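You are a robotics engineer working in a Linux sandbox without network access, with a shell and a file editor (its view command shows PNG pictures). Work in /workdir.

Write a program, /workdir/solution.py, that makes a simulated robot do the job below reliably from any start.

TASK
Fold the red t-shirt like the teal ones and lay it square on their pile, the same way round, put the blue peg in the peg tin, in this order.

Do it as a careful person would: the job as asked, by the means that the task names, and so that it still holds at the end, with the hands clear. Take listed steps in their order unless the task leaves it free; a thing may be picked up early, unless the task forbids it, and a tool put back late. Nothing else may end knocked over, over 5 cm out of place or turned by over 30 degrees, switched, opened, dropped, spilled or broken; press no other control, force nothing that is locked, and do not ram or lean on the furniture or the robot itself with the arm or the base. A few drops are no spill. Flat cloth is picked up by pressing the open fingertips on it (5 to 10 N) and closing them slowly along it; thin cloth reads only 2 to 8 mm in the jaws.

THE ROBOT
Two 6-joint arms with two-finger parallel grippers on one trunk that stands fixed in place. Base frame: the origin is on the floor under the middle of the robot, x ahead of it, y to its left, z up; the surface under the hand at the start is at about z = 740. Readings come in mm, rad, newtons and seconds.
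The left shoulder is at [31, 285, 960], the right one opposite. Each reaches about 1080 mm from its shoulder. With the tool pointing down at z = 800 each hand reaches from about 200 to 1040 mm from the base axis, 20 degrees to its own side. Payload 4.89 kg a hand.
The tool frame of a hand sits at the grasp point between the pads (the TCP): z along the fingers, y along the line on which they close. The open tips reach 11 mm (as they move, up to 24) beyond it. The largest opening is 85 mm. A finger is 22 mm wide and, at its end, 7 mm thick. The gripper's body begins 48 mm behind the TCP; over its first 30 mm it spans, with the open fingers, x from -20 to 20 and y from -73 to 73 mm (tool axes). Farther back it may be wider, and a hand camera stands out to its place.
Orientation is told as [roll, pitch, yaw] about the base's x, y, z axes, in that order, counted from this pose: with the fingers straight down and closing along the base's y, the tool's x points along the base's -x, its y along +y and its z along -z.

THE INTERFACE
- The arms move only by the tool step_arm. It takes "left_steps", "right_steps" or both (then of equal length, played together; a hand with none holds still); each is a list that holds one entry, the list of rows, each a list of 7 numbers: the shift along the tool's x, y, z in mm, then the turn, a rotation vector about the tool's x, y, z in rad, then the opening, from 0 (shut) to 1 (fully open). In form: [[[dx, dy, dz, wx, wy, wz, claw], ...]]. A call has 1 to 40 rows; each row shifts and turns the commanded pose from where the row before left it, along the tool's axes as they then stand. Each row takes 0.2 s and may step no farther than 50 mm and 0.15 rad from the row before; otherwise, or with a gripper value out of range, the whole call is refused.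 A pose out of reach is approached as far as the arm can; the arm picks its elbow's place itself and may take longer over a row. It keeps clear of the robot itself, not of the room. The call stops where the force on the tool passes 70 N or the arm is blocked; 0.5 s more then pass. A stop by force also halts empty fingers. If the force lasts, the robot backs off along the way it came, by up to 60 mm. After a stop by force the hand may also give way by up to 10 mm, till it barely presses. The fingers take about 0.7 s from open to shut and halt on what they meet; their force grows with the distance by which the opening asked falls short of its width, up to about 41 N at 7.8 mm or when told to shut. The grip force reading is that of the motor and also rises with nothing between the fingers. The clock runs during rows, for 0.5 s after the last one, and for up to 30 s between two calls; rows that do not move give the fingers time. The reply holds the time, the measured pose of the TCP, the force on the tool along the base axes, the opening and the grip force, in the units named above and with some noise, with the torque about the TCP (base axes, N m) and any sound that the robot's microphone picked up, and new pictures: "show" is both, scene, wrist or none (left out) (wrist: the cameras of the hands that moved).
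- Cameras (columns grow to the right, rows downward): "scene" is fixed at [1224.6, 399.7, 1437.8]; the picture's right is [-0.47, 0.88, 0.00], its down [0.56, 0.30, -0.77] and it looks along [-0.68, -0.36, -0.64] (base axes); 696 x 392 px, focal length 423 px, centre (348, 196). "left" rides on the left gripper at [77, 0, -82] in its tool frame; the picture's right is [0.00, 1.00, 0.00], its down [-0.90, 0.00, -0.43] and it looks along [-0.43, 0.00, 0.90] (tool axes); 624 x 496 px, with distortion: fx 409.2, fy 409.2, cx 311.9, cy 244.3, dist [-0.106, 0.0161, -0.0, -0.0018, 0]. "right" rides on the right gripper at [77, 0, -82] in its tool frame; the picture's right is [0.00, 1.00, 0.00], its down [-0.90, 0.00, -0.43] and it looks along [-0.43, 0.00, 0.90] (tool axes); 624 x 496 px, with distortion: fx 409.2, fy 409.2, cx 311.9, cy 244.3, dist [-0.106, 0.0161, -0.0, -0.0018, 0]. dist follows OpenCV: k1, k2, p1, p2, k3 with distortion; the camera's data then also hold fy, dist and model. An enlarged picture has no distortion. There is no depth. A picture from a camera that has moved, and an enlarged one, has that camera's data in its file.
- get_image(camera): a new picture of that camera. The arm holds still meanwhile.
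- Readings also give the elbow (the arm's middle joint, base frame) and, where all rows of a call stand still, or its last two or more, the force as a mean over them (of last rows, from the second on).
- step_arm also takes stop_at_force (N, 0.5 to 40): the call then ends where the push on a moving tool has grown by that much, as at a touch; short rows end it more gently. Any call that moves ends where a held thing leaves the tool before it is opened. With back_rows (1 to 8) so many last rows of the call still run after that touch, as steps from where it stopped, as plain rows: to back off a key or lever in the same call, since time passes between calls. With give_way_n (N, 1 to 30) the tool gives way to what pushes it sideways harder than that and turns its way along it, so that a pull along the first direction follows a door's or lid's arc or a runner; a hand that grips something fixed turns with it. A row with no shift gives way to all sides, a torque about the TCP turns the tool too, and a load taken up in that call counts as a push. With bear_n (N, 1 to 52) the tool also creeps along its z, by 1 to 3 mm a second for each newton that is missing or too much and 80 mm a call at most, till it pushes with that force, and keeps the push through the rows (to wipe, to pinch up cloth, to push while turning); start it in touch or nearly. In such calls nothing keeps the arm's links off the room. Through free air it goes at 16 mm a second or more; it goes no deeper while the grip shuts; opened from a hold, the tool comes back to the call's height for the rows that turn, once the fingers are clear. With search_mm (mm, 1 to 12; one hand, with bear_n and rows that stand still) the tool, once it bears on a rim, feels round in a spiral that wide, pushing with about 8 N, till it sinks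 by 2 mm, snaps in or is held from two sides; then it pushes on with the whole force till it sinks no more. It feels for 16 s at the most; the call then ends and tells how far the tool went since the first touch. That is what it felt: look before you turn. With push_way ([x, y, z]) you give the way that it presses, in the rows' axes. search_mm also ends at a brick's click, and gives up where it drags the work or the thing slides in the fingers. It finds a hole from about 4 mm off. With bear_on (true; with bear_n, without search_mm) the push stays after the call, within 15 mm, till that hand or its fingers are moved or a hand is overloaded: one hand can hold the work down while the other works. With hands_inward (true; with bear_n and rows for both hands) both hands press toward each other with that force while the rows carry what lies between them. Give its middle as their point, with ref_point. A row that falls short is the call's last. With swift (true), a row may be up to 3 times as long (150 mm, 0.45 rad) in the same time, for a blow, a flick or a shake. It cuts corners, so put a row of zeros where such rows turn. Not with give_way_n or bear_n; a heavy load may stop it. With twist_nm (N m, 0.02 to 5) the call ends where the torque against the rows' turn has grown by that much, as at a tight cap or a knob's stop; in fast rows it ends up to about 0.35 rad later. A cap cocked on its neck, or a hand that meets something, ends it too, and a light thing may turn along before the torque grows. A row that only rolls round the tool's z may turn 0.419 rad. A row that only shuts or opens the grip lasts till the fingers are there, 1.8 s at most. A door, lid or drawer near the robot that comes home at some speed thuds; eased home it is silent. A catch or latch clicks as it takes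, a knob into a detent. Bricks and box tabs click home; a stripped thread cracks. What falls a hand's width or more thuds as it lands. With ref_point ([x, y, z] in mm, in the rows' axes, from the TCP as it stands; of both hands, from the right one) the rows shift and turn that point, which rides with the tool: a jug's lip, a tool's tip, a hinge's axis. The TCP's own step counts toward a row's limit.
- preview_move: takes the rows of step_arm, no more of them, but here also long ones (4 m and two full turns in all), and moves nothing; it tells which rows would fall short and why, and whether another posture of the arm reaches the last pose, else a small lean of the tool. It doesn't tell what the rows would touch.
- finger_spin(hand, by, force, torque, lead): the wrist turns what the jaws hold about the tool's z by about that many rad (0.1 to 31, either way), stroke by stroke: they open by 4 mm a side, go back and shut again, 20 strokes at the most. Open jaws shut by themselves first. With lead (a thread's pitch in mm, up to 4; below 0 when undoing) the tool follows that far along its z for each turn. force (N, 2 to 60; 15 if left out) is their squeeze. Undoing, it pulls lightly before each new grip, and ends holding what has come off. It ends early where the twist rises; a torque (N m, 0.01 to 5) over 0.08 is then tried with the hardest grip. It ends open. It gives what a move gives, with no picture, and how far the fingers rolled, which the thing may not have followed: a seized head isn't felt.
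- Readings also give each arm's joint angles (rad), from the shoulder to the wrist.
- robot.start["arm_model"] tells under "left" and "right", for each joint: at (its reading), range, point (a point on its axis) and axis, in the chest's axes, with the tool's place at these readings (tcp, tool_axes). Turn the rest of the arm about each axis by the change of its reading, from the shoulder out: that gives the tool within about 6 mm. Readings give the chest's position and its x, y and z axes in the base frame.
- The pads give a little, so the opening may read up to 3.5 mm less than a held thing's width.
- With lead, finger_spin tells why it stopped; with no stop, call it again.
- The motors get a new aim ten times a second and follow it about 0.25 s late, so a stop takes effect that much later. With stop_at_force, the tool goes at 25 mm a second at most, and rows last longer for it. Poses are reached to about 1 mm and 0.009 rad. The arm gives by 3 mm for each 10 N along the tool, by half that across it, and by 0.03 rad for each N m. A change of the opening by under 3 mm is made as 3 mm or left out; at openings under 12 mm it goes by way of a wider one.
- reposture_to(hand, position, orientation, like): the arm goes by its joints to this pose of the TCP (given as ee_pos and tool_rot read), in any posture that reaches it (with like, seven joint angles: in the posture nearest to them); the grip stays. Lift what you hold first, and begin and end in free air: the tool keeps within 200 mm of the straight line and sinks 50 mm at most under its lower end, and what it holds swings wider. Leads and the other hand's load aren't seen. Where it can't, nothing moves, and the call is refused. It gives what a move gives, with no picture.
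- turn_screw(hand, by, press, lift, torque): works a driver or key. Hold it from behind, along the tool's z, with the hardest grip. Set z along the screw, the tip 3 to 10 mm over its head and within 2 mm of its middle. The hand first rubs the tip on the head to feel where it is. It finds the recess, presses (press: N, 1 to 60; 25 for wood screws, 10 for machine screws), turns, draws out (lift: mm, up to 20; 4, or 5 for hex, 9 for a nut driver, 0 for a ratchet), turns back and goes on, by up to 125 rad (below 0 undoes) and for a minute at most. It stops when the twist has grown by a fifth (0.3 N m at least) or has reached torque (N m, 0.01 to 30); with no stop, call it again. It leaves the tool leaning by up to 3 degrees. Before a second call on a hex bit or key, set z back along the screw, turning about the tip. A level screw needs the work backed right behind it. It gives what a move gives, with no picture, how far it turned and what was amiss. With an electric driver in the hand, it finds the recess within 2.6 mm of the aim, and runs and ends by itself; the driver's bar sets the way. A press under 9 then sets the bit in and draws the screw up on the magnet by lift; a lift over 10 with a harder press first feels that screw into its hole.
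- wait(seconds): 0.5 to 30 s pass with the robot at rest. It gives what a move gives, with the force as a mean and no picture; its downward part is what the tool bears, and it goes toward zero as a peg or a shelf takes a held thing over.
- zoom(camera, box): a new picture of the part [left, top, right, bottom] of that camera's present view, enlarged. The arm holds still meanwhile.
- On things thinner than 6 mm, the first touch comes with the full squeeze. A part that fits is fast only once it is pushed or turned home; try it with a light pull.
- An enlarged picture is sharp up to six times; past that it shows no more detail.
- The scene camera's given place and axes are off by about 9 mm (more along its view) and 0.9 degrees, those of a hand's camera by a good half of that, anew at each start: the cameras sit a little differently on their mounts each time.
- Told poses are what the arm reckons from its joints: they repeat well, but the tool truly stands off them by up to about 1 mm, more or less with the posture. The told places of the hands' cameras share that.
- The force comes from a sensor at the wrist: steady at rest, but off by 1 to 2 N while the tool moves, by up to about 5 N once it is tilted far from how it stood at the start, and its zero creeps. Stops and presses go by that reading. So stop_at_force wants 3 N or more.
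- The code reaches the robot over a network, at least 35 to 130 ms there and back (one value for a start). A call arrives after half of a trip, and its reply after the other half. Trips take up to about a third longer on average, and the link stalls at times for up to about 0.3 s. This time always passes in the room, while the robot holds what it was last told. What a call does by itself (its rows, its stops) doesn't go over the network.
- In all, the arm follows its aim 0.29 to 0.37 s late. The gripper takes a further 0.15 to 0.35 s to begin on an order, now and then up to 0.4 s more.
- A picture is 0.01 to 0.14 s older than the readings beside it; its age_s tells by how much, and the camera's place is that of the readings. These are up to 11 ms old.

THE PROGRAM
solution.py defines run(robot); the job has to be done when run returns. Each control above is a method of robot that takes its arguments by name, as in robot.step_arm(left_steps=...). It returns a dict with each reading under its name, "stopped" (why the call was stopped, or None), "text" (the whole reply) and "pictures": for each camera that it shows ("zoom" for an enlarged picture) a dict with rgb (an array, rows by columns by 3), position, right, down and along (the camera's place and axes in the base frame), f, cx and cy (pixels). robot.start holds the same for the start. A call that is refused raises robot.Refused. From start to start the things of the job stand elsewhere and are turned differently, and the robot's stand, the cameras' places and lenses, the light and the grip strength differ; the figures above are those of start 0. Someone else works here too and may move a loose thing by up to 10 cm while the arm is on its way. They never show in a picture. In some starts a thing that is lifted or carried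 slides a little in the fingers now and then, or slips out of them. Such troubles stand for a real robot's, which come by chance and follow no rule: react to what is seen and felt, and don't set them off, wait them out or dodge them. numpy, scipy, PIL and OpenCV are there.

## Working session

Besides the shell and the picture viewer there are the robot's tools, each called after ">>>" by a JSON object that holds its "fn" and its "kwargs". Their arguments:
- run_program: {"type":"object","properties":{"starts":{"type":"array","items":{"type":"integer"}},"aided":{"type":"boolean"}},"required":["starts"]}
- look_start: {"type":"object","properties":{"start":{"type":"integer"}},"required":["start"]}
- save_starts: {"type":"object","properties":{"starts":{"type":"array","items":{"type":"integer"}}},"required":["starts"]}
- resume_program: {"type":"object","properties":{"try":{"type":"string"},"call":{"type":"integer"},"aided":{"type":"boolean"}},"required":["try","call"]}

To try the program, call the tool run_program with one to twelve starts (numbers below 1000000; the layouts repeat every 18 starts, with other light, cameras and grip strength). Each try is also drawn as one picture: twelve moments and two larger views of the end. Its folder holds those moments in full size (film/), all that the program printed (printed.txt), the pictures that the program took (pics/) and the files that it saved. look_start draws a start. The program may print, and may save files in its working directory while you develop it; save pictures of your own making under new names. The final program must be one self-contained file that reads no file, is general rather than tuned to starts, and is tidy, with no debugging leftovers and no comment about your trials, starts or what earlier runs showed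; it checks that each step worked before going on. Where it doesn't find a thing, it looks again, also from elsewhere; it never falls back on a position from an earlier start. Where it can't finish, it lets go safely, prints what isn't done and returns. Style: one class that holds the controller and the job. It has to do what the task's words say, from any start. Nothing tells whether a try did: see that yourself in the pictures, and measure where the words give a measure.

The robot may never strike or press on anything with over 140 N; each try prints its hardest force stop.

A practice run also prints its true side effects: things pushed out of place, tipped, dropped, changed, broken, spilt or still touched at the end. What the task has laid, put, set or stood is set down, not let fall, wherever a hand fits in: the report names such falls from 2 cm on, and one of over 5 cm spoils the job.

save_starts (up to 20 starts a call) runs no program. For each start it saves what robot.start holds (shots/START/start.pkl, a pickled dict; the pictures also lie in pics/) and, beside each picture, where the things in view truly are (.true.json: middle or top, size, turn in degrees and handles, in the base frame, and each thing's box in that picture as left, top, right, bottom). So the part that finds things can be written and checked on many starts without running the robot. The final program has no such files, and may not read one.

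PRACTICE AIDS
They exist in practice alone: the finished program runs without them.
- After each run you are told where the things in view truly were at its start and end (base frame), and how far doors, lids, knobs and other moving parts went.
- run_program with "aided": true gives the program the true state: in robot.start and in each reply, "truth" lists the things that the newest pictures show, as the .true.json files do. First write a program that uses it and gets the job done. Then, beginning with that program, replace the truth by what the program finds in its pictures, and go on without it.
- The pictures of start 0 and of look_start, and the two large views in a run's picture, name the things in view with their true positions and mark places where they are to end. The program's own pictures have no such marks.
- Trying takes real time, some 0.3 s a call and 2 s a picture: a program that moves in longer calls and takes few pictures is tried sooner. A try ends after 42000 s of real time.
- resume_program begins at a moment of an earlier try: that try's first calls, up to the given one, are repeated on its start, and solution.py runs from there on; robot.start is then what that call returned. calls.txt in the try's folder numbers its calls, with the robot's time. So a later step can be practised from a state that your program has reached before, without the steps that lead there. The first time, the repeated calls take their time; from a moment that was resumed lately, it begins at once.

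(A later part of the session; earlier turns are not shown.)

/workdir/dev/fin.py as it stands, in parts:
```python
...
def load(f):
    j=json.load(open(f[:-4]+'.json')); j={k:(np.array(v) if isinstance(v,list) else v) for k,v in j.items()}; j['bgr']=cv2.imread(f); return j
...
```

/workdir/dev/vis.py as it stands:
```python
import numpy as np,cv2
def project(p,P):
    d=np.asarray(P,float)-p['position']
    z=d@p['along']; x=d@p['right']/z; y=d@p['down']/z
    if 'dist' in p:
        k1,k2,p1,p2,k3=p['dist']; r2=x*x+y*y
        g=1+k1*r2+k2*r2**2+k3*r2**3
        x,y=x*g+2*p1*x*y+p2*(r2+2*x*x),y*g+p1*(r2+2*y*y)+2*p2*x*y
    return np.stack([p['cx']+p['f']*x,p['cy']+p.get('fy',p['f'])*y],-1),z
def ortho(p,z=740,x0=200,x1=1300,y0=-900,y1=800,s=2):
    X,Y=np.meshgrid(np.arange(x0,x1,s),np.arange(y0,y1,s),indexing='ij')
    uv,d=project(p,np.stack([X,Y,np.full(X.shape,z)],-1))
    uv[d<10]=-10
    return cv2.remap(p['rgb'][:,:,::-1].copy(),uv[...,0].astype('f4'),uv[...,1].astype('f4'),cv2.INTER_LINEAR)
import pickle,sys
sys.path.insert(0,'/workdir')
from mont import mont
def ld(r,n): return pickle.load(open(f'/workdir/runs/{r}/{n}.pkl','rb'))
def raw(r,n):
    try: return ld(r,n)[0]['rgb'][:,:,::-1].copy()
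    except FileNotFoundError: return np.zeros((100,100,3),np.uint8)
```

View /workdir/v/chk.png

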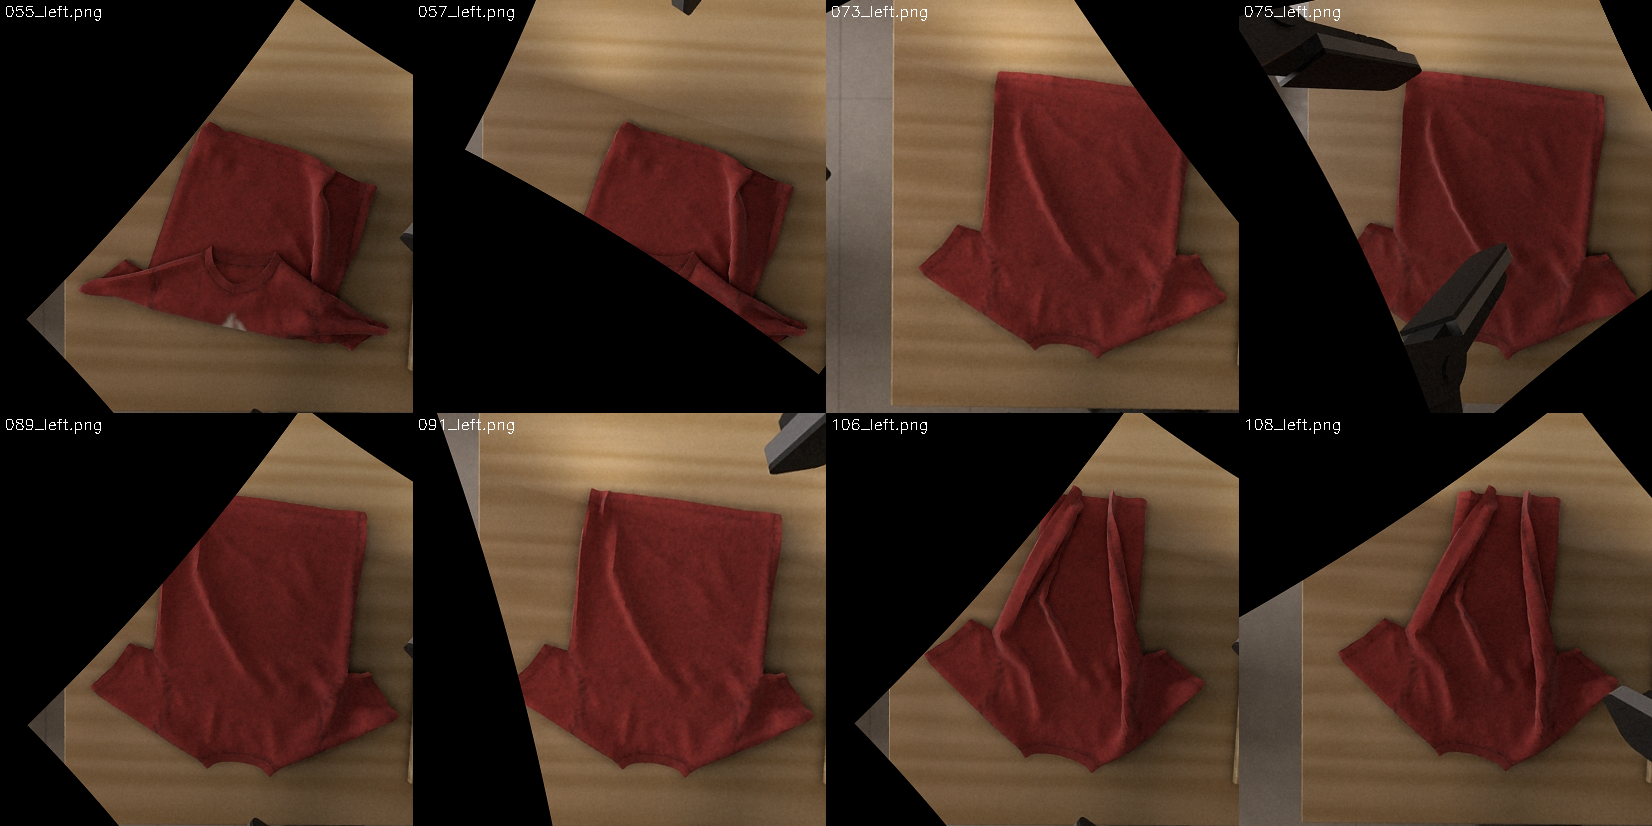

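>>> {"fn": "run_program", "kwargs": {"starts": [540,542,544,545,547,548,12345,246813,90210,31415,700001,482913], "aided": false}}

```text
start 540: the program ran to its end; ended at 244 s after 159 calls; force stops 0; side effects: none; picture: runs/020_start540/film.png
truly, at the start (base frame, mm): red t-shirt middle [842.0, 307.0, 778.0], its own corners (two of the hem, then the upper outer ends) [[819.0, 238.0, 741.0], [829.0, 311.0, 741.0], [948.0, 328.0, 741.0], [746.0, 287.0, 741.0]], the middle of its top edge [876.0, 380.0, 747.0], 19% lying open; blue peg middle [483.0, -414.0, 758.0], turned 110.0 degrees; linen tin top [617.0, -414.0, 754.0], turned 100.0 degrees; folded teal t-shirt middle [533.0, -210.0, 781.0], turned -83.0 degrees; folded teal t-shirt middle [535.0, -214.0, 760.0], turned -86.0 degrees; linen board middle [539.0, -280.0, 745.0], turned -84.0 degrees; peg tin middle [617.0, -414.0, 764.0], turned 100.0 degrees
truly, at the end (base frame, mm): red t-shirt middle [525.0, -206.0, 806.0], its own corners (two of the hem, then the upper outer ends) [[611.0, -148.0, 799.0], [612.0, -221.0, 798.0], [558.0, -167.0, 806.0], [566.0, -247.0, 807.0]], the middle of its top edge [628.0, -184.0, 793.0], 26% lying open; blue peg middle [618.0, -413.0, 762.0], turned 99.0 degrees; linen tin top [619.0, -414.0, 754.0], turned 99.0 degrees; peg tin middle [619.0, -414.0, 764.0], turned 99.0 degrees; linen board middle [539.0, -280.0, 745.0], turned -84.0 degrees; folded teal t-shirt middle [533.0, -210.0, 781.0], turned -83.0 degrees; folded teal t-shirt middle [535.0, -214.0, 760.0], turned -86.0 degrees
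Looking for the peg again: the peg isn't in the fingers.
Looking for the peg again: a finger doesn't get down beside the peg.
Looking for the peg again: a finger doesn't get down beside the peg.

start 542: the program ran to its end; ended at 205 s after 126 calls; force stops 0; side effects: none; picture: runs/020_start542/film.png
truly, at the start (base frame, mm): red t-shirt middle [810.0, 512.0, 778.0], its own corners (two of the hem, then the upper outer ends) [[809.0, 439.0, 741.0], [796.0, 512.0, 741.0], [904.0, 565.0, 741.0], [725.0, 464.0, 741.0]], the middle of its top edge [820.0, 592.0, 747.0], 18% lying open; blue peg middle [429.0, -199.0, 758.0], turned -175.0 degrees; linen tin top [543.0, -253.0, 754.0], turned -18.0 degrees; folded teal t-shirt middle [562.0, -36.0, 781.0], turned -95.0 degrees; folded teal t-shirt middle [560.0, -49.0, 760.0], turned -97.0 degrees; linen board middle [554.0, -106.0, 745.0], turned -96.0 degrees; peg tin middle [543.0, -253.0, 764.0], turned -18.0 degrees
truly, at the end (base frame, mm): red t-shirt middle [554.0, -38.0, 804.0], its own corners (two of the hem, then the upper outer ends) [[659.0, -1.0, 799.0], [658.0, -77.0, 800.0], [585.0, 3.0, 800.0], [566.0, -81.0, 805.0]], the middle of its top edge [661.0, -45.0, 801.0], 28% lying open; blue peg middle [540.0, -251.0, 762.0], turned 162.0 degrees; linen tin top [543.0, -253.0, 754.0], turned -18.0 degrees; peg tin middle [543.0, -253.0, 764.0], turned -18.0 degrees; linen board middle [554.0, -106.0, 745.0], turned -96.0 degrees; folded teal t-shirt middle [562.0, -36.0, 781.0], turned -95.0 degrees; folded teal t-shirt middle [560.0, -49.0, 760.0], turned -97.0 degrees

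start 544: the program ran to its end; ended at 213 s after 126 calls; force stops 0; side effects: none; picture: runs/020_start544/film.png
truly, at the start (base frame, mm): red t-shirt middle [716.0, 388.0, 778.0], its own corners (two of the hem, then the upper outer ends) [[732.0, 316.0, 741.0], [703.0, 384.0, 741.0], [798.0, 459.0, 741.0], [644.0, 322.0, 741.0]], the middle of its top edge [710.0, 467.0, 747.0], 18% lying open; blue peg middle [452.0, -405.0, 748.0], turned -141.0 degrees; linen tin top [344.0, -330.0, 754.0], turned 32.0 degrees; folded teal t-shirt middle [452.0, -105.0, 781.0], turned -86.0 degrees; folded teal t-shirt middle [454.0, -112.0, 760.0], turned -89.0 degrees; linen board middle [454.0, -175.0, 745.0], turned -88.0 degrees; peg tin middle [344.0, -330.0, 764.0], turned 32.0 degrees
truly, at the end (base frame, mm): red t-shirt middle [436.0, -105.0, 804.0], its own corners (two of the hem, then the upper outer ends) [[537.0, -67.0, 801.0], [544.0, -126.0, 800.0], [446.0, -60.0, 805.0], [471.0, -143.0, 805.0]], the middle of its top edge [545.0, -102.0, 805.0], 27% lying open; blue peg middle [343.0, -327.0, 762.0], turned -148.0 degrees; linen tin top [344.0, -330.0, 754.0], turned 32.0 degrees; peg tin middle [344.0, -330.0, 764.0], turned 32.0 degrees; linen board middle [454.0, -175.0, 745.0], turned -88.0 degrees; folded teal t-shirt middle [452.0, -105.0, 781.0], turned -86.0 degrees; folded teal t-shirt middle [454.0, -112.0, 760.0], turned -89.0 degrees

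start 545: the program ran to its end; ended at 213 s after 126 calls; force stops 0; side effects: none; picture: runs/020_start545/film.png
truly, at the start (base frame, mm): red t-shirt middle [706.0, 485.0, 778.0], its own corners (two of the hem, then the upper outer ends) [[688.0, 414.0, 741.0], [693.0, 488.0, 741.0], [810.0, 513.0, 741.0], [612.0, 459.0, 741.0]], the middle of its top edge [735.0, 560.0, 747.0], 18% lying open; blue peg middle [427.0, -268.0, 758.0], turned 51.0 degrees; linen tin top [578.0, -292.0, 754.0], turned -8.0 degrees; folded teal t-shirt middle [522.0, -65.0, 781.0], turned -87.0 degrees; folded teal t-shirt middle [522.0, -72.0, 760.0], turned -90.0 degrees; linen board middle [522.0, -135.0, 745.0], turned -89.0 degrees; peg tin middle [578.0, -292.0, 764.0], turned -8.0 degrees
truly, at the end (base frame, mm): red t-shirt middle [507.0, -69.0, 805.0], its own corners (two of the hem, then the upper outer ends) [[612.0, -42.0, 802.0], [613.0, -94.0, 808.0], [529.0, -11.0, 802.0], [542.0, -119.0, 805.0]], the middle of its top edge [616.0, -75.0, 809.0], 25% lying open; blue peg middle [582.0, -293.0, 762.0], turned -8.0 degrees; linen tin top [578.0, -292.0, 754.0], turned -8.0 degrees; peg tin middle [578.0, -292.0, 764.0], turned -8.0 degrees; linen board middle [522.0, -135.0, 745.0], turned -89.0 degrees; folded teal t-shirt middle [522.0, -65.0, 781.0], turned -87.0 degrees; folded teal t-shirt middle [522.0, -72.0, 760.0], turned -90.0 degrees

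start 547: the program ran to its end; ended at 206 s after 124 calls; force stops 0; side effects: none; picture: runs/020_start547/film.png
truly, at the start (base frame, mm): red t-shirt middle [743.0, 320.0, 778.0], its own corners (two of the hem, then the upper outer ends) [[757.0, 248.0, 741.0], [730.0, 317.0, 741.0], [826.0, 389.0, 741.0], [669.0, 256.0, 741.0]], the middle of its top edge [738.0, 399.0, 747.0], 19% lying open; blue peg middle [372.0, -373.0, 758.0], turned -101.0 degrees; linen tin top [462.0, -441.0, 753.0], turned -103.0 degrees; folded teal t-shirt middle [428.0, -181.0, 781.0], turned -91.0 degrees; folded teal t-shirt middle [427.0, -191.0, 760.0], turned -93.0 degrees; linen board middle [425.0, -251.0, 745.0], turned -92.0 degrees; peg tin middle [462.0, -443.0, 763.0], turned -103.0 degrees
truly, at the end (base frame, mm): red t-shirt middle [419.0, -182.0, 805.0], its own corners (two of the hem, then the upper outer ends) [[518.0, -167.0, 800.0], [522.0, -217.0, 797.0], [460.0, -146.0, 802.0], [457.0, -230.0, 811.0]], the middle of its top edge [528.0, -177.0, 798.0], 26% lying open; blue peg middle [461.0, -445.0, 760.0], turned -103.0 degrees; linen tin top [462.0, -441.0, 753.0], turned -103.0 degrees; peg tin middle [462.0, -443.0, 763.0], turned -103.0 degrees; linen board middle [425.0, -251.0, 745.0], turned -92.0 degrees; folded teal t-shirt middle [428.0, -181.0, 781.0], turned -91.0 degrees; folded teal t-shirt middle [427.0, -191.0, 760.0], turned -93.0 degrees

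start 548: the program ran to its end; ended at 197 s after 126 calls; force stops 0; side effects: none; picture: runs/020_start548/film.png
truly, at the start (base frame, mm): red t-shirt middle [767.0, 304.0, 778.0], its own corners (two of the hem, then the upper outer ends) [[777.0, 231.0, 741.0], [754.0, 302.0, 741.0], [855.0, 367.0, 741.0], [689.0, 245.0, 741.0]], the middle of its top edge [768.0, 384.0, 747.0], 19% lying open; blue peg middle [411.0, -429.0, 757.0], turned 109.0 degrees; linen tin top [548.0, -386.0, 754.0], turned -25.0 degrees; peg tin middle [548.0, -386.0, 764.0], turned -25.0 degrees; linen board middle [468.0, -238.0, 745.0], turned -86.0 degrees; folded teal t-shirt middle [464.0, -168.0, 781.0], turned -85.0 degrees; folded teal t-shirt middle [466.0, -174.0, 760.0], turned -87.0 degrees
truly, at the end (base frame, mm): red t-shirt middle [451.0, -168.0, 804.0], its own corners (two of the hem, then the upper outer ends) [[542.0, -113.0, 802.0], [554.0, -187.0, 802.0], [471.0, -142.0, 800.0], [480.0, -205.0, 806.0]], the middle of its top edge [557.0, -154.0, 797.0], 27% lying open; blue peg middle [548.0, -385.0, 762.0], turned -25.0 degrees; linen tin top [548.0, -386.0, 754.0], turned -25.0 degrees; peg tin middle [548.0, -386.0, 764.0], turned -25.0 degrees; linen board middle [468.0, -238.0, 745.0], turned -86.0 degrees; folded teal t-shirt middle [464.0, -168.0, 781.0], turned -85.0 degrees; folded teal t-shirt middle [466.0, -174.0, 760.0], turned -87.0 degrees

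start 12345: the program ran to its end; ended at 203 s after 124 calls; force stops 0; side effects: none; picture: runs/020_start12345/film.png
truly, at the start (base frame, mm): red t-shirt middle [813.0, 454.0, 778.0], its own corners (two of the hem, then the upper outer ends) [[833.0, 383.0, 741.0], [801.0, 450.0, 741.0], [891.0, 529.0, 741.0], [744.0, 384.0, 741.0]], the middle of its top edge [802.0, 533.0, 747.0], 19% lying open; blue peg middle [394.0, -206.0, 758.0], turned -125.0 degrees; linen tin top [533.0, -228.0, 754.0], turned 126.0 degrees; folded teal t-shirt middle [557.0, -16.0, 781.0], turned -104.0 degrees; folded teal t-shirt middle [553.0, -25.0, 760.0], turned -107.0 degrees; linen board middle [537.0, -83.0, 745.0], turned -106.0 degrees; peg tin middle [533.0, -228.0, 764.0], turned 126.0 degrees
truly, at the end (base frame, mm): red t-shirt middle [553.0, -15.0, 804.0], its own corners (two of the hem, then the upper outer ends) [[648.0, -14.0, 804.0], [634.0, -87.0, 799.0], [589.0, 14.0, 800.0], [590.0, -56.0, 811.0]], the middle of its top edge [660.0, -41.0, 793.0], 27% lying open; blue peg middle [533.0, -229.0, 762.0], turned -55.0 degrees; linen tin top [533.0, -228.0, 754.0], turned 126.0 degrees; peg tin middle [533.0, -228.0, 764.0], turned 126.0 degrees; linen board middle [537.0, -83.0, 745.0], turned -106.0 degrees; folded teal t-shirt middle [557.0, -16.0, 781.0], turned -104.0 degrees; folded teal t-shirt middle [553.0, -25.0, 760.0], turned -107.0 degrees

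start 246813: the program ran to its end; ended at 202 s after 128 calls; force stops 0; side effects: none; picture: runs/020_start246813/film.png
truly, at the start (base frame, mm): red t-shirt middle [813.0, 454.0, 778.0], its own corners (two of the hem, then the upper outer ends) [[833.0, 383.0, 741.0], [801.0, 450.0, 741.0], [891.0, 529.0, 741.0], [744.0, 384.0, 741.0]], the middle of its top edge [802.0, 533.0, 747.0], 19% lying open; blue peg middle [394.0, -206.0, 758.0], turned -125.0 degrees; linen tin top [533.0, -228.0, 754.0], turned 126.0 degrees; folded teal t-shirt middle [557.0, -16.0, 781.0], turned -104.0 degrees; peg tin middle [533.0, -228.0, 764.0], turned 126.0 degrees; linen board middle [537.0, -83.0, 745.0], turned -106.0 degrees; folded teal t-shirt middle [553.0, -25.0, 760.0], turned -107.0 degrees
truly, at the end (base frame, mm): red t-shirt middle [553.0, -17.0, 805.0], its own corners (two of the hem, then the upper outer ends) [[641.0, -27.0, 810.0], [646.0, -64.0, 799.0], [592.0, 10.0, 800.0], [571.0, -72.0, 809.0]], the middle of its top edge [655.0, -50.0, 797.0], 27% lying open; blue peg middle [535.0, -229.0, 762.0], turned -54.0 degrees; linen tin top [533.0, -228.0, 754.0], turned 126.0 degrees; peg tin middle [533.0, -228.0, 764.0], turned 126.0 degrees; linen board middle [537.0, -83.0, 745.0], turned -106.0 degrees; folded teal t-shirt middle [557.0, -16.0, 781.0], turned -104.0 degrees; folded teal t-shirt middle [553.0, -25.0, 760.0], turned -107.0 degrees

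start 90210: the program ran to its end; ended at 191 s after 126 calls; force stops 0; side effects: none; picture: runs/020_start90210/film.png
truly, at the start (base frame, mm): red t-shirt middle [752.0, 435.0, 778.0], its own corners (two of the hem, then the upper outer ends) [[765.0, 362.0, 741.0], [739.0, 432.0, 741.0], [836.0, 503.0, 741.0], [677.0, 372.0, 741.0]], the middle of its top edge [748.0, 514.0, 747.0], 19% lying open; blue peg middle [378.0, -349.0, 758.0], turned 104.0 degrees; linen tin top [534.0, -312.0, 754.0], turned -94.0 degrees; folded teal t-shirt middle [468.0, -115.0, 781.0], turned -92.0 degrees; folded teal t-shirt middle [466.0, -126.0, 760.0], turned -95.0 degrees; linen board middle [462.0, -185.0, 745.0], turned -94.0 degrees; peg tin middle [534.0, -312.0, 764.0], turned -94.0 degrees
truly, at the end (base frame, mm): red t-shirt middle [456.0, -114.0, 805.0], its own corners (two of the hem, then the upper outer ends) [[553.0, -101.0, 800.0], [554.0, -138.0, 798.0], [493.0, -62.0, 804.0], [492.0, -158.0, 805.0]], the middle of its top edge [566.0, -116.0, 800.0], 25% lying open; blue peg middle [532.0, -313.0, 762.0], turned 87.0 degrees; linen tin top [534.0, -312.0, 754.0], turned -94.0 degrees; peg tin middle [534.0, -312.0, 764.0], turned -94.0 degrees; linen board middle [462.0, -185.0, 745.0], turned -94.0 degrees; folded teal t-shirt middle [468.0, -115.0, 781.0], turned -92.0 degrees; folded teal t-shirt middle [466.0, -126.0, 760.0], turned -95.0 degrees

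start 31415: the program ran to its end; ended at 197 s after 126 calls; force stops 0; side effects: none; picture: runs/020_start31415/film.png
truly, at the start (base frame, mm): red t-shirt middle [706.0, 485.0, 778.0], its own corners (two of the hem, then the upper outer ends) [[688.0, 414.0, 741.0], [693.0, 488.0, 741.0], [810.0, 513.0, 741.0], [612.0, 459.0, 741.0]], the middle of its top edge [735.0, 560.0, 747.0], 18% lying open; blue peg middle [427.0, -268.0, 758.0], turned 51.0 degrees; linen tin top [578.0, -292.0, 754.0], turned -8.0 degrees; folded teal t-shirt middle [522.0, -65.0, 781.0], turned -87.0 degrees; folded teal t-shirt middle [522.0, -72.0, 760.0], turned -90.0 degrees; linen board middle [522.0, -135.0, 745.0], turned -89.0 degrees; peg tin middle [578.0, -292.0, 764.0], turned -8.0 degrees
truly, at the end (base frame, mm): red t-shirt middle [512.0, -66.0, 805.0], its own corners (two of the hem, then the upper outer ends) [[603.0, -30.0, 805.0], [610.0, -91.0, 801.0], [551.0, -20.0, 803.0], [557.0, -102.0, 806.0]], the middle of its top edge [620.0, -65.0, 796.0], 25% lying open; blue peg middle [578.0, -292.0, 762.0], turned -7.0 degrees; linen tin top [578.0, -292.0, 754.0], turned -8.0 degrees; peg tin middle [578.0, -292.0, 764.0], turned -8.0 degrees; linen board middle [522.0, -135.0, 745.0], turned -89.0 degrees; folded teal t-shirt middle [522.0, -65.0, 781.0], turned -87.0 degrees; folded teal t-shirt middle [522.0, -72.0, 760.0], turned -90.0 degrees

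start 700001: the program ran to its end; ended at 211 s after 128 calls; force stops 0; side effects: none; picture: runs/020_start700001/film.png
truly, at the start (base frame, mm): red t-shirt middle [876.0, 334.0, 778.0], its own corners (two of the hem, then the upper outer ends) [[902.0, 265.0, 741.0], [864.0, 329.0, 741.0], [946.0, 416.0, 741.0], [814.0, 258.0, 741.0]], the middle of its top edge [858.0, 411.0, 747.0], 19% lying open; blue peg middle [585.0, -441.0, 753.0], turned 56.0 degrees; linen tin top [692.0, -372.0, 754.0], turned -155.0 degrees; folded teal t-shirt middle [629.0, -165.0, 781.0], turned -91.0 degrees; folded teal t-shirt middle [627.0, -176.0, 760.0], turned -94.0 degrees; linen board middle [625.0, -235.0, 745.0], turned -93.0 degrees; peg tin middle [692.0, -372.0, 764.0], turned -155.0 degrees
truly, at the end (base frame, mm): red t-shirt middle [618.0, -166.0, 806.0], its own corners (two of the hem, then the upper outer ends) [[721.0, -127.0, 803.0], [707.0, -203.0, 799.0], [651.0, -124.0, 810.0], [649.0, -225.0, 820.0]], the middle of its top edge [723.0, -166.0, 804.0], 25% lying open; blue peg middle [694.0, -370.0, 762.0], turned 24.0 degrees; linen tin top [692.0, -372.0, 754.0], turned -155.0 degrees; peg tin middle [692.0, -372.0, 764.0], turned -155.0 degrees; linen board middle [625.0, -235.0, 745.0], turned -93.0 degrees; folded teal t-shirt middle [629.0, -165.0, 781.0], turned -91.0 degrees; folded teal t-shirt middle [627.0, -176.0, 760.0], turned -94.0 degrees

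start 482913: the program ran to its end; ended at 196 s after 128 calls; force stops 0; side effects: none; picture: runs/020_start482913/film.png
truly, at the start (base frame, mm): red t-shirt middle [776.0, 338.0, 778.0], its own corners (two of the hem, then the upper outer ends) [[755.0, 268.0, 741.0], [763.0, 342.0, 741.0], [881.0, 362.0, 741.0], [681.0, 316.0, 741.0]], the middle of its top edge [808.0, 412.0, 747.0], 19% lying open; blue peg middle [406.0, -308.0, 758.0], turned 151.0 degrees; linen tin top [571.0, -403.0, 754.0], turned 179.0 degrees; folded teal t-shirt middle [522.0, -155.0, 781.0], turned -92.0 degrees; folded teal t-shirt middle [520.0, -166.0, 760.0], turned -95.0 degrees; peg tin middle [571.0, -403.0, 764.0], turned 179.0 degrees; linen board middle [517.0, -225.0, 745.0], turned -93.0 degrees
truly, at the end (base frame, mm): red t-shirt middle [514.0, -155.0, 805.0], its own corners (two of the hem, then the upper outer ends) [[610.0, -143.0, 803.0], [601.0, -179.0, 806.0], [550.0, -113.0, 802.0], [557.0, -203.0, 813.0]], the middle of its top edge [623.0, -157.0, 793.0], 26% lying open; blue peg middle [570.0, -404.0, 762.0], turned -1.0 degrees; linen tin top [571.0, -403.0, 754.0], turned 179.0 degrees; peg tin middle [571.0, -403.0, 764.0], turned 179.0 degrees; linen board middle [517.0, -225.0, 745.0], turned -93.0 degrees; folded teal t-shirt middle [522.0, -155.0, 781.0], turned -92.0 degrees; folded teal t-shirt middle [520.0, -166.0, 760.0], turned -95.0 degrees
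```

```bash
cd /workdir; cmp solution.py solution_019.py && echo same; python dev/fin.py 020; ls runs/020_start540/pics | grep png | tail -25 | tr '\n' ' '; echo; tail -62 runs/020_start540/calls.txt | tr '\n' ';'
```

```text
same
12345 227x204 teal 225x190 edges: near +5 far +7 right -8 left +6 median width 187 1 130_right.png
246813 219x189 teal 216x182 edges: near +3 far +6 right -10 left -2 median width 179 1 136_right.png
31415 212x190 teal 215x181 edges: near +2 far -1 right -5 left +5 median width 176 1 133_right.png
482913 219x194 teal 217x182 edges: near +2 far +5 right -2 left +10 median width 178 1 135_right.png
540 222x198 teal 217x183 edges: near +1 far +6 right +1 left +15 median width 181 1 136_right.png
542 223x198 teal 220x186 edges: near +8 far +11 right -9 left +4 median width 194 1 134_right.png
544 216x194 teal 217x182 edges: near -2 far -2 right -1 left +10 median width 188 1 134_right.png
545 216x183 teal 216x182 edges: near -2 far -2 right -7 left -6 median width 174 1 135_right.png
547 219x194 teal 217x182 edges: near +0 far +2 right -6 left +6 median width 182 1 132_right.png
548 219x203 teal 217x182 edges: near -5 far -2 right -9 left +12 median width 196 1 133_right.png
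700001 220x189 teal 220x185 edges: near +0 far +0 right -2 left +2 median width 178 1 136_right.png
90210 221x187 teal 219x185 edges: near -2 far -1 right +1 left +3 median width 175 1 133_right.png
074_left.png 076_left.png 091_left.png 093_left.png 096_left.png 111_left.png 121_left.png 124_right.png 136_right.png 139_right.png 141_right.png 143_right.png 151_right.png 153_right.png 155_right.png 157_right.png 163_right.png 165_right.png 167_right.png 173_right.png 175_right.png 177_right.png 184_right.png 190_right.png 191_right.png 
98 160.1 s step_arm;99 161.8 s step_arm;100 161.9 s get_image;101 163.9 s step_arm;102 165.2 s step_arm;103 167.3 s step_arm;104 170.3 s step_arm;105 174.0 s step_arm;106 177.5 s step_arm;107 179.4 s step_arm;108 181.0 s step_arm;109 182.5 s step_arm;110 182.6 s get_image;111 184.0 s step_arm;112 184.1 s get_image;113 185.0 s step_arm;114 185.1 s get_image;115 187.2 s step_arm;116 187.2 s get_image;117 188.8 s step_arm;118 191.4 s step_arm;119 193.2 s step_arm;120 195.8 s step_arm;121 196.9 s step_arm;122 199.6 s step_arm;123 199.6 s get_image;124 201.5 s step_arm;125 201.6 s get_image;126 203.4 s step_arm;127 203.5 s get_image;128 204.7 s step_arm;129 204.8 s get_image;130 207.0 s step_arm;131 208.5 s step_arm;132 210.0 s step_arm;133 211.7 s step_arm;134 211.8 s get_image;135 213.6 s step_arm;136 213.7 s get_image;137 215.8 s step_arm;138 215.8 s get_image;139 217.4 s step_arm;140 218.8 s step_arm;141 220.3 s step_arm;142 222.1 s step_arm;143 222.2 s get_image;144 223.1 s step_arm;145 223.2 s get_image;146 224.4 s step_arm;147 224.4 s get_image;148 226.4 s step_arm;149 229.0 s step_arm;150 230.8 s step_arm;151 232.5 s step_arm;152 234.5 s step_arm;153 234.6 s get_image;154 236.1 s step_arm;155 238.7 s step_arm;156 241.9 s step_arm;157 243.5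 s step_arm;158 243.6 s get_image;159 243.7 s get_image;
```

View /workdir/fin.png

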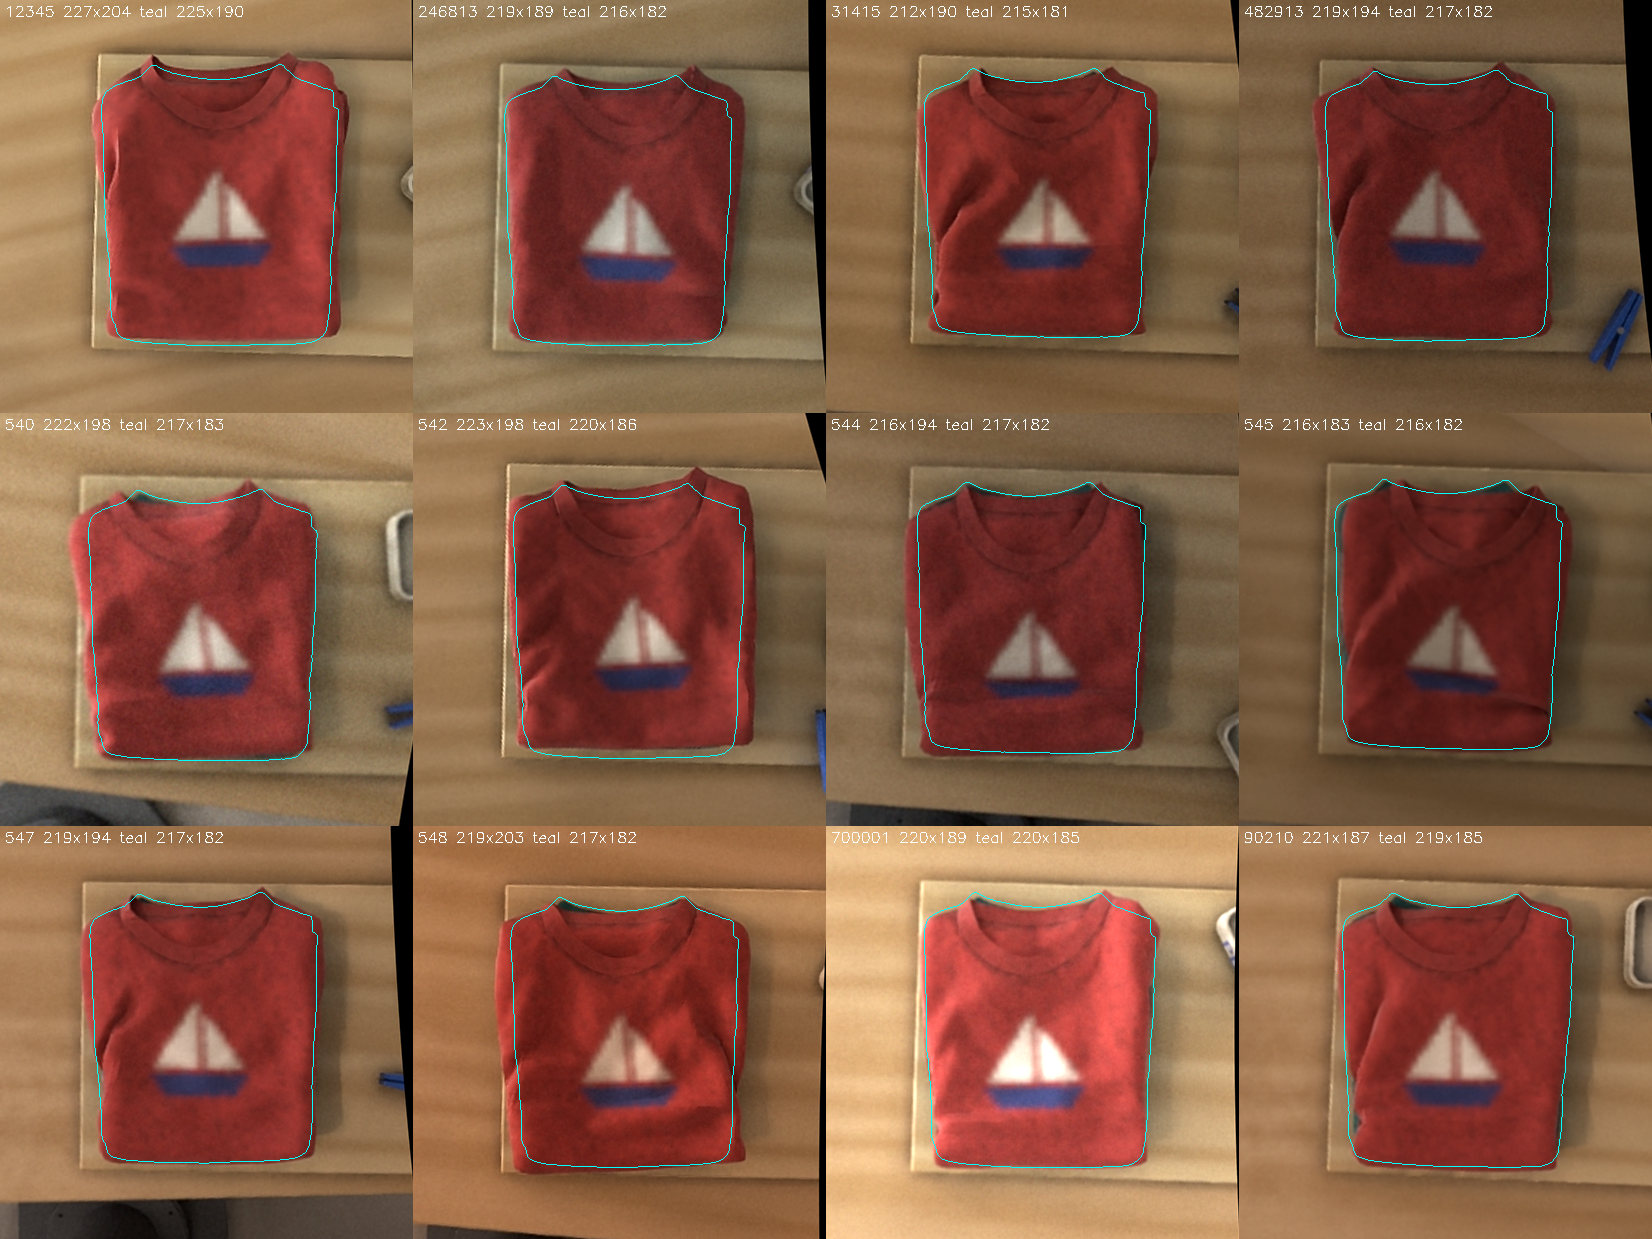

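View /workdir/runs/020_start540/film.png

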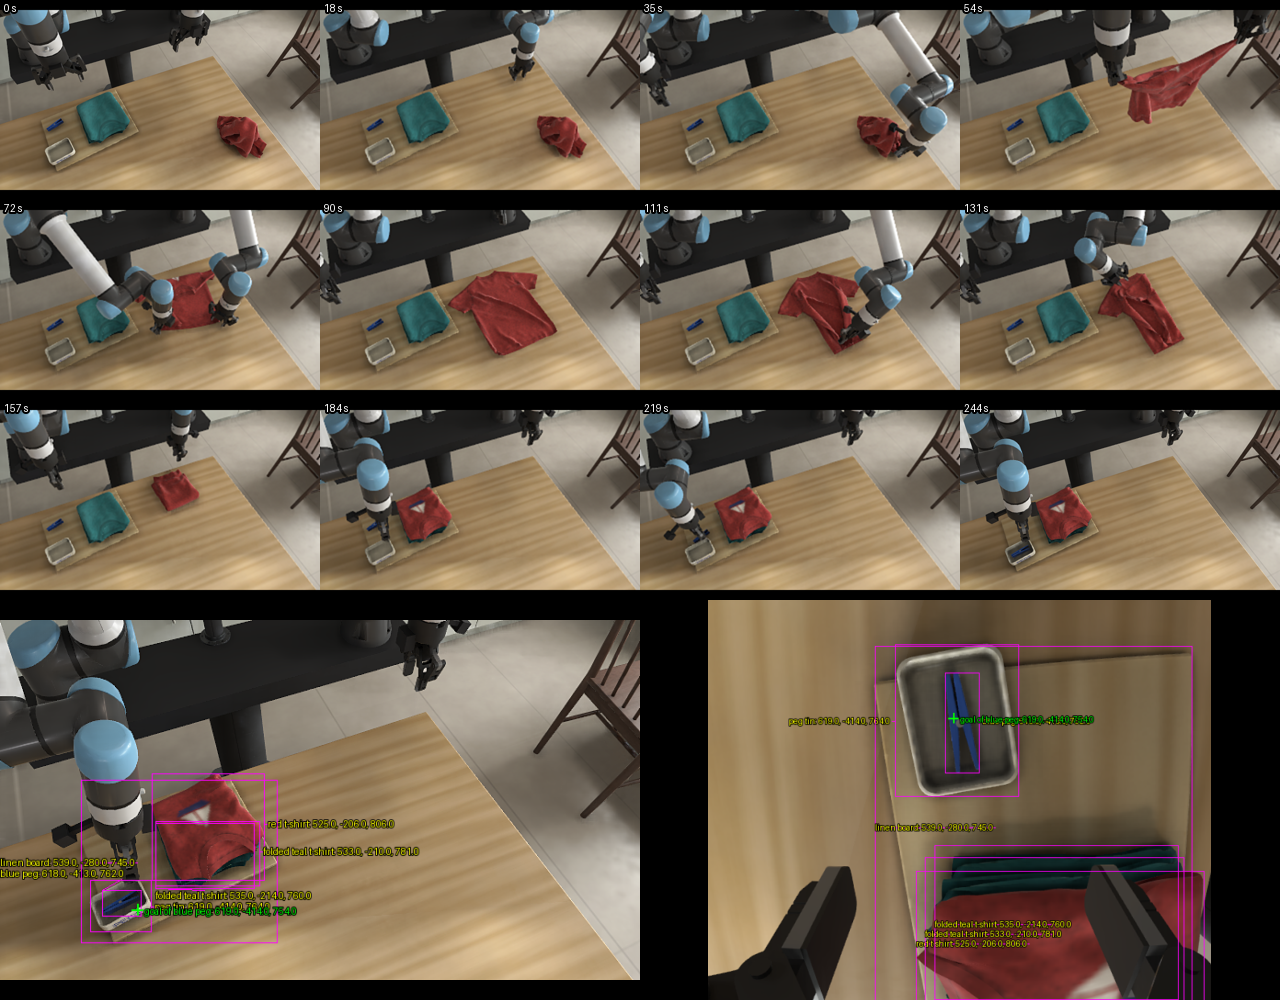

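```bash
cd /workdir; python - <<'E'
import glob,numpy as np,cv2,json
fs=[f for f in sorted(glob.glob('runs/020_start540/pics/*_right.png')) if int(f.split('/')[-1][:3])>138]
tiles=[]
for f in fs:
    im=cv2.resize(cv2.imread(f),(416,331),interpolation=cv2.INTER_AREA); j=json.load(open(f[:-4]+'.json'))
    cv2.putText(im,f.split('/')[-1][:3]+' '+str(np.round(j['position']).astype(int).tolist()),(4,16),0,.5,(255,255,255),1); tiles.append(im)
while len(tiles)%4: tiles.append(tiles[0]*0)
cv2.imwrite('v/chk.png',np.vstack([np.hstack(tiles[i:i+4]) for i in range(0,len(tiles),4)]))
E
ls runs/020_start540 runs/020_start540/film
```

```text
runs/020_start540:
calls.txt
film
film.png
pics
printed.txt
solution.py

runs/020_start540/film:
00_0s.png
01_18s.png
02_35s.png
03_54s.png
04_72s.png
05_90s.png
06_111s.png
07_131s.png
08_157s.png
09_184s.png
10_219s.png
11_244s.png
```

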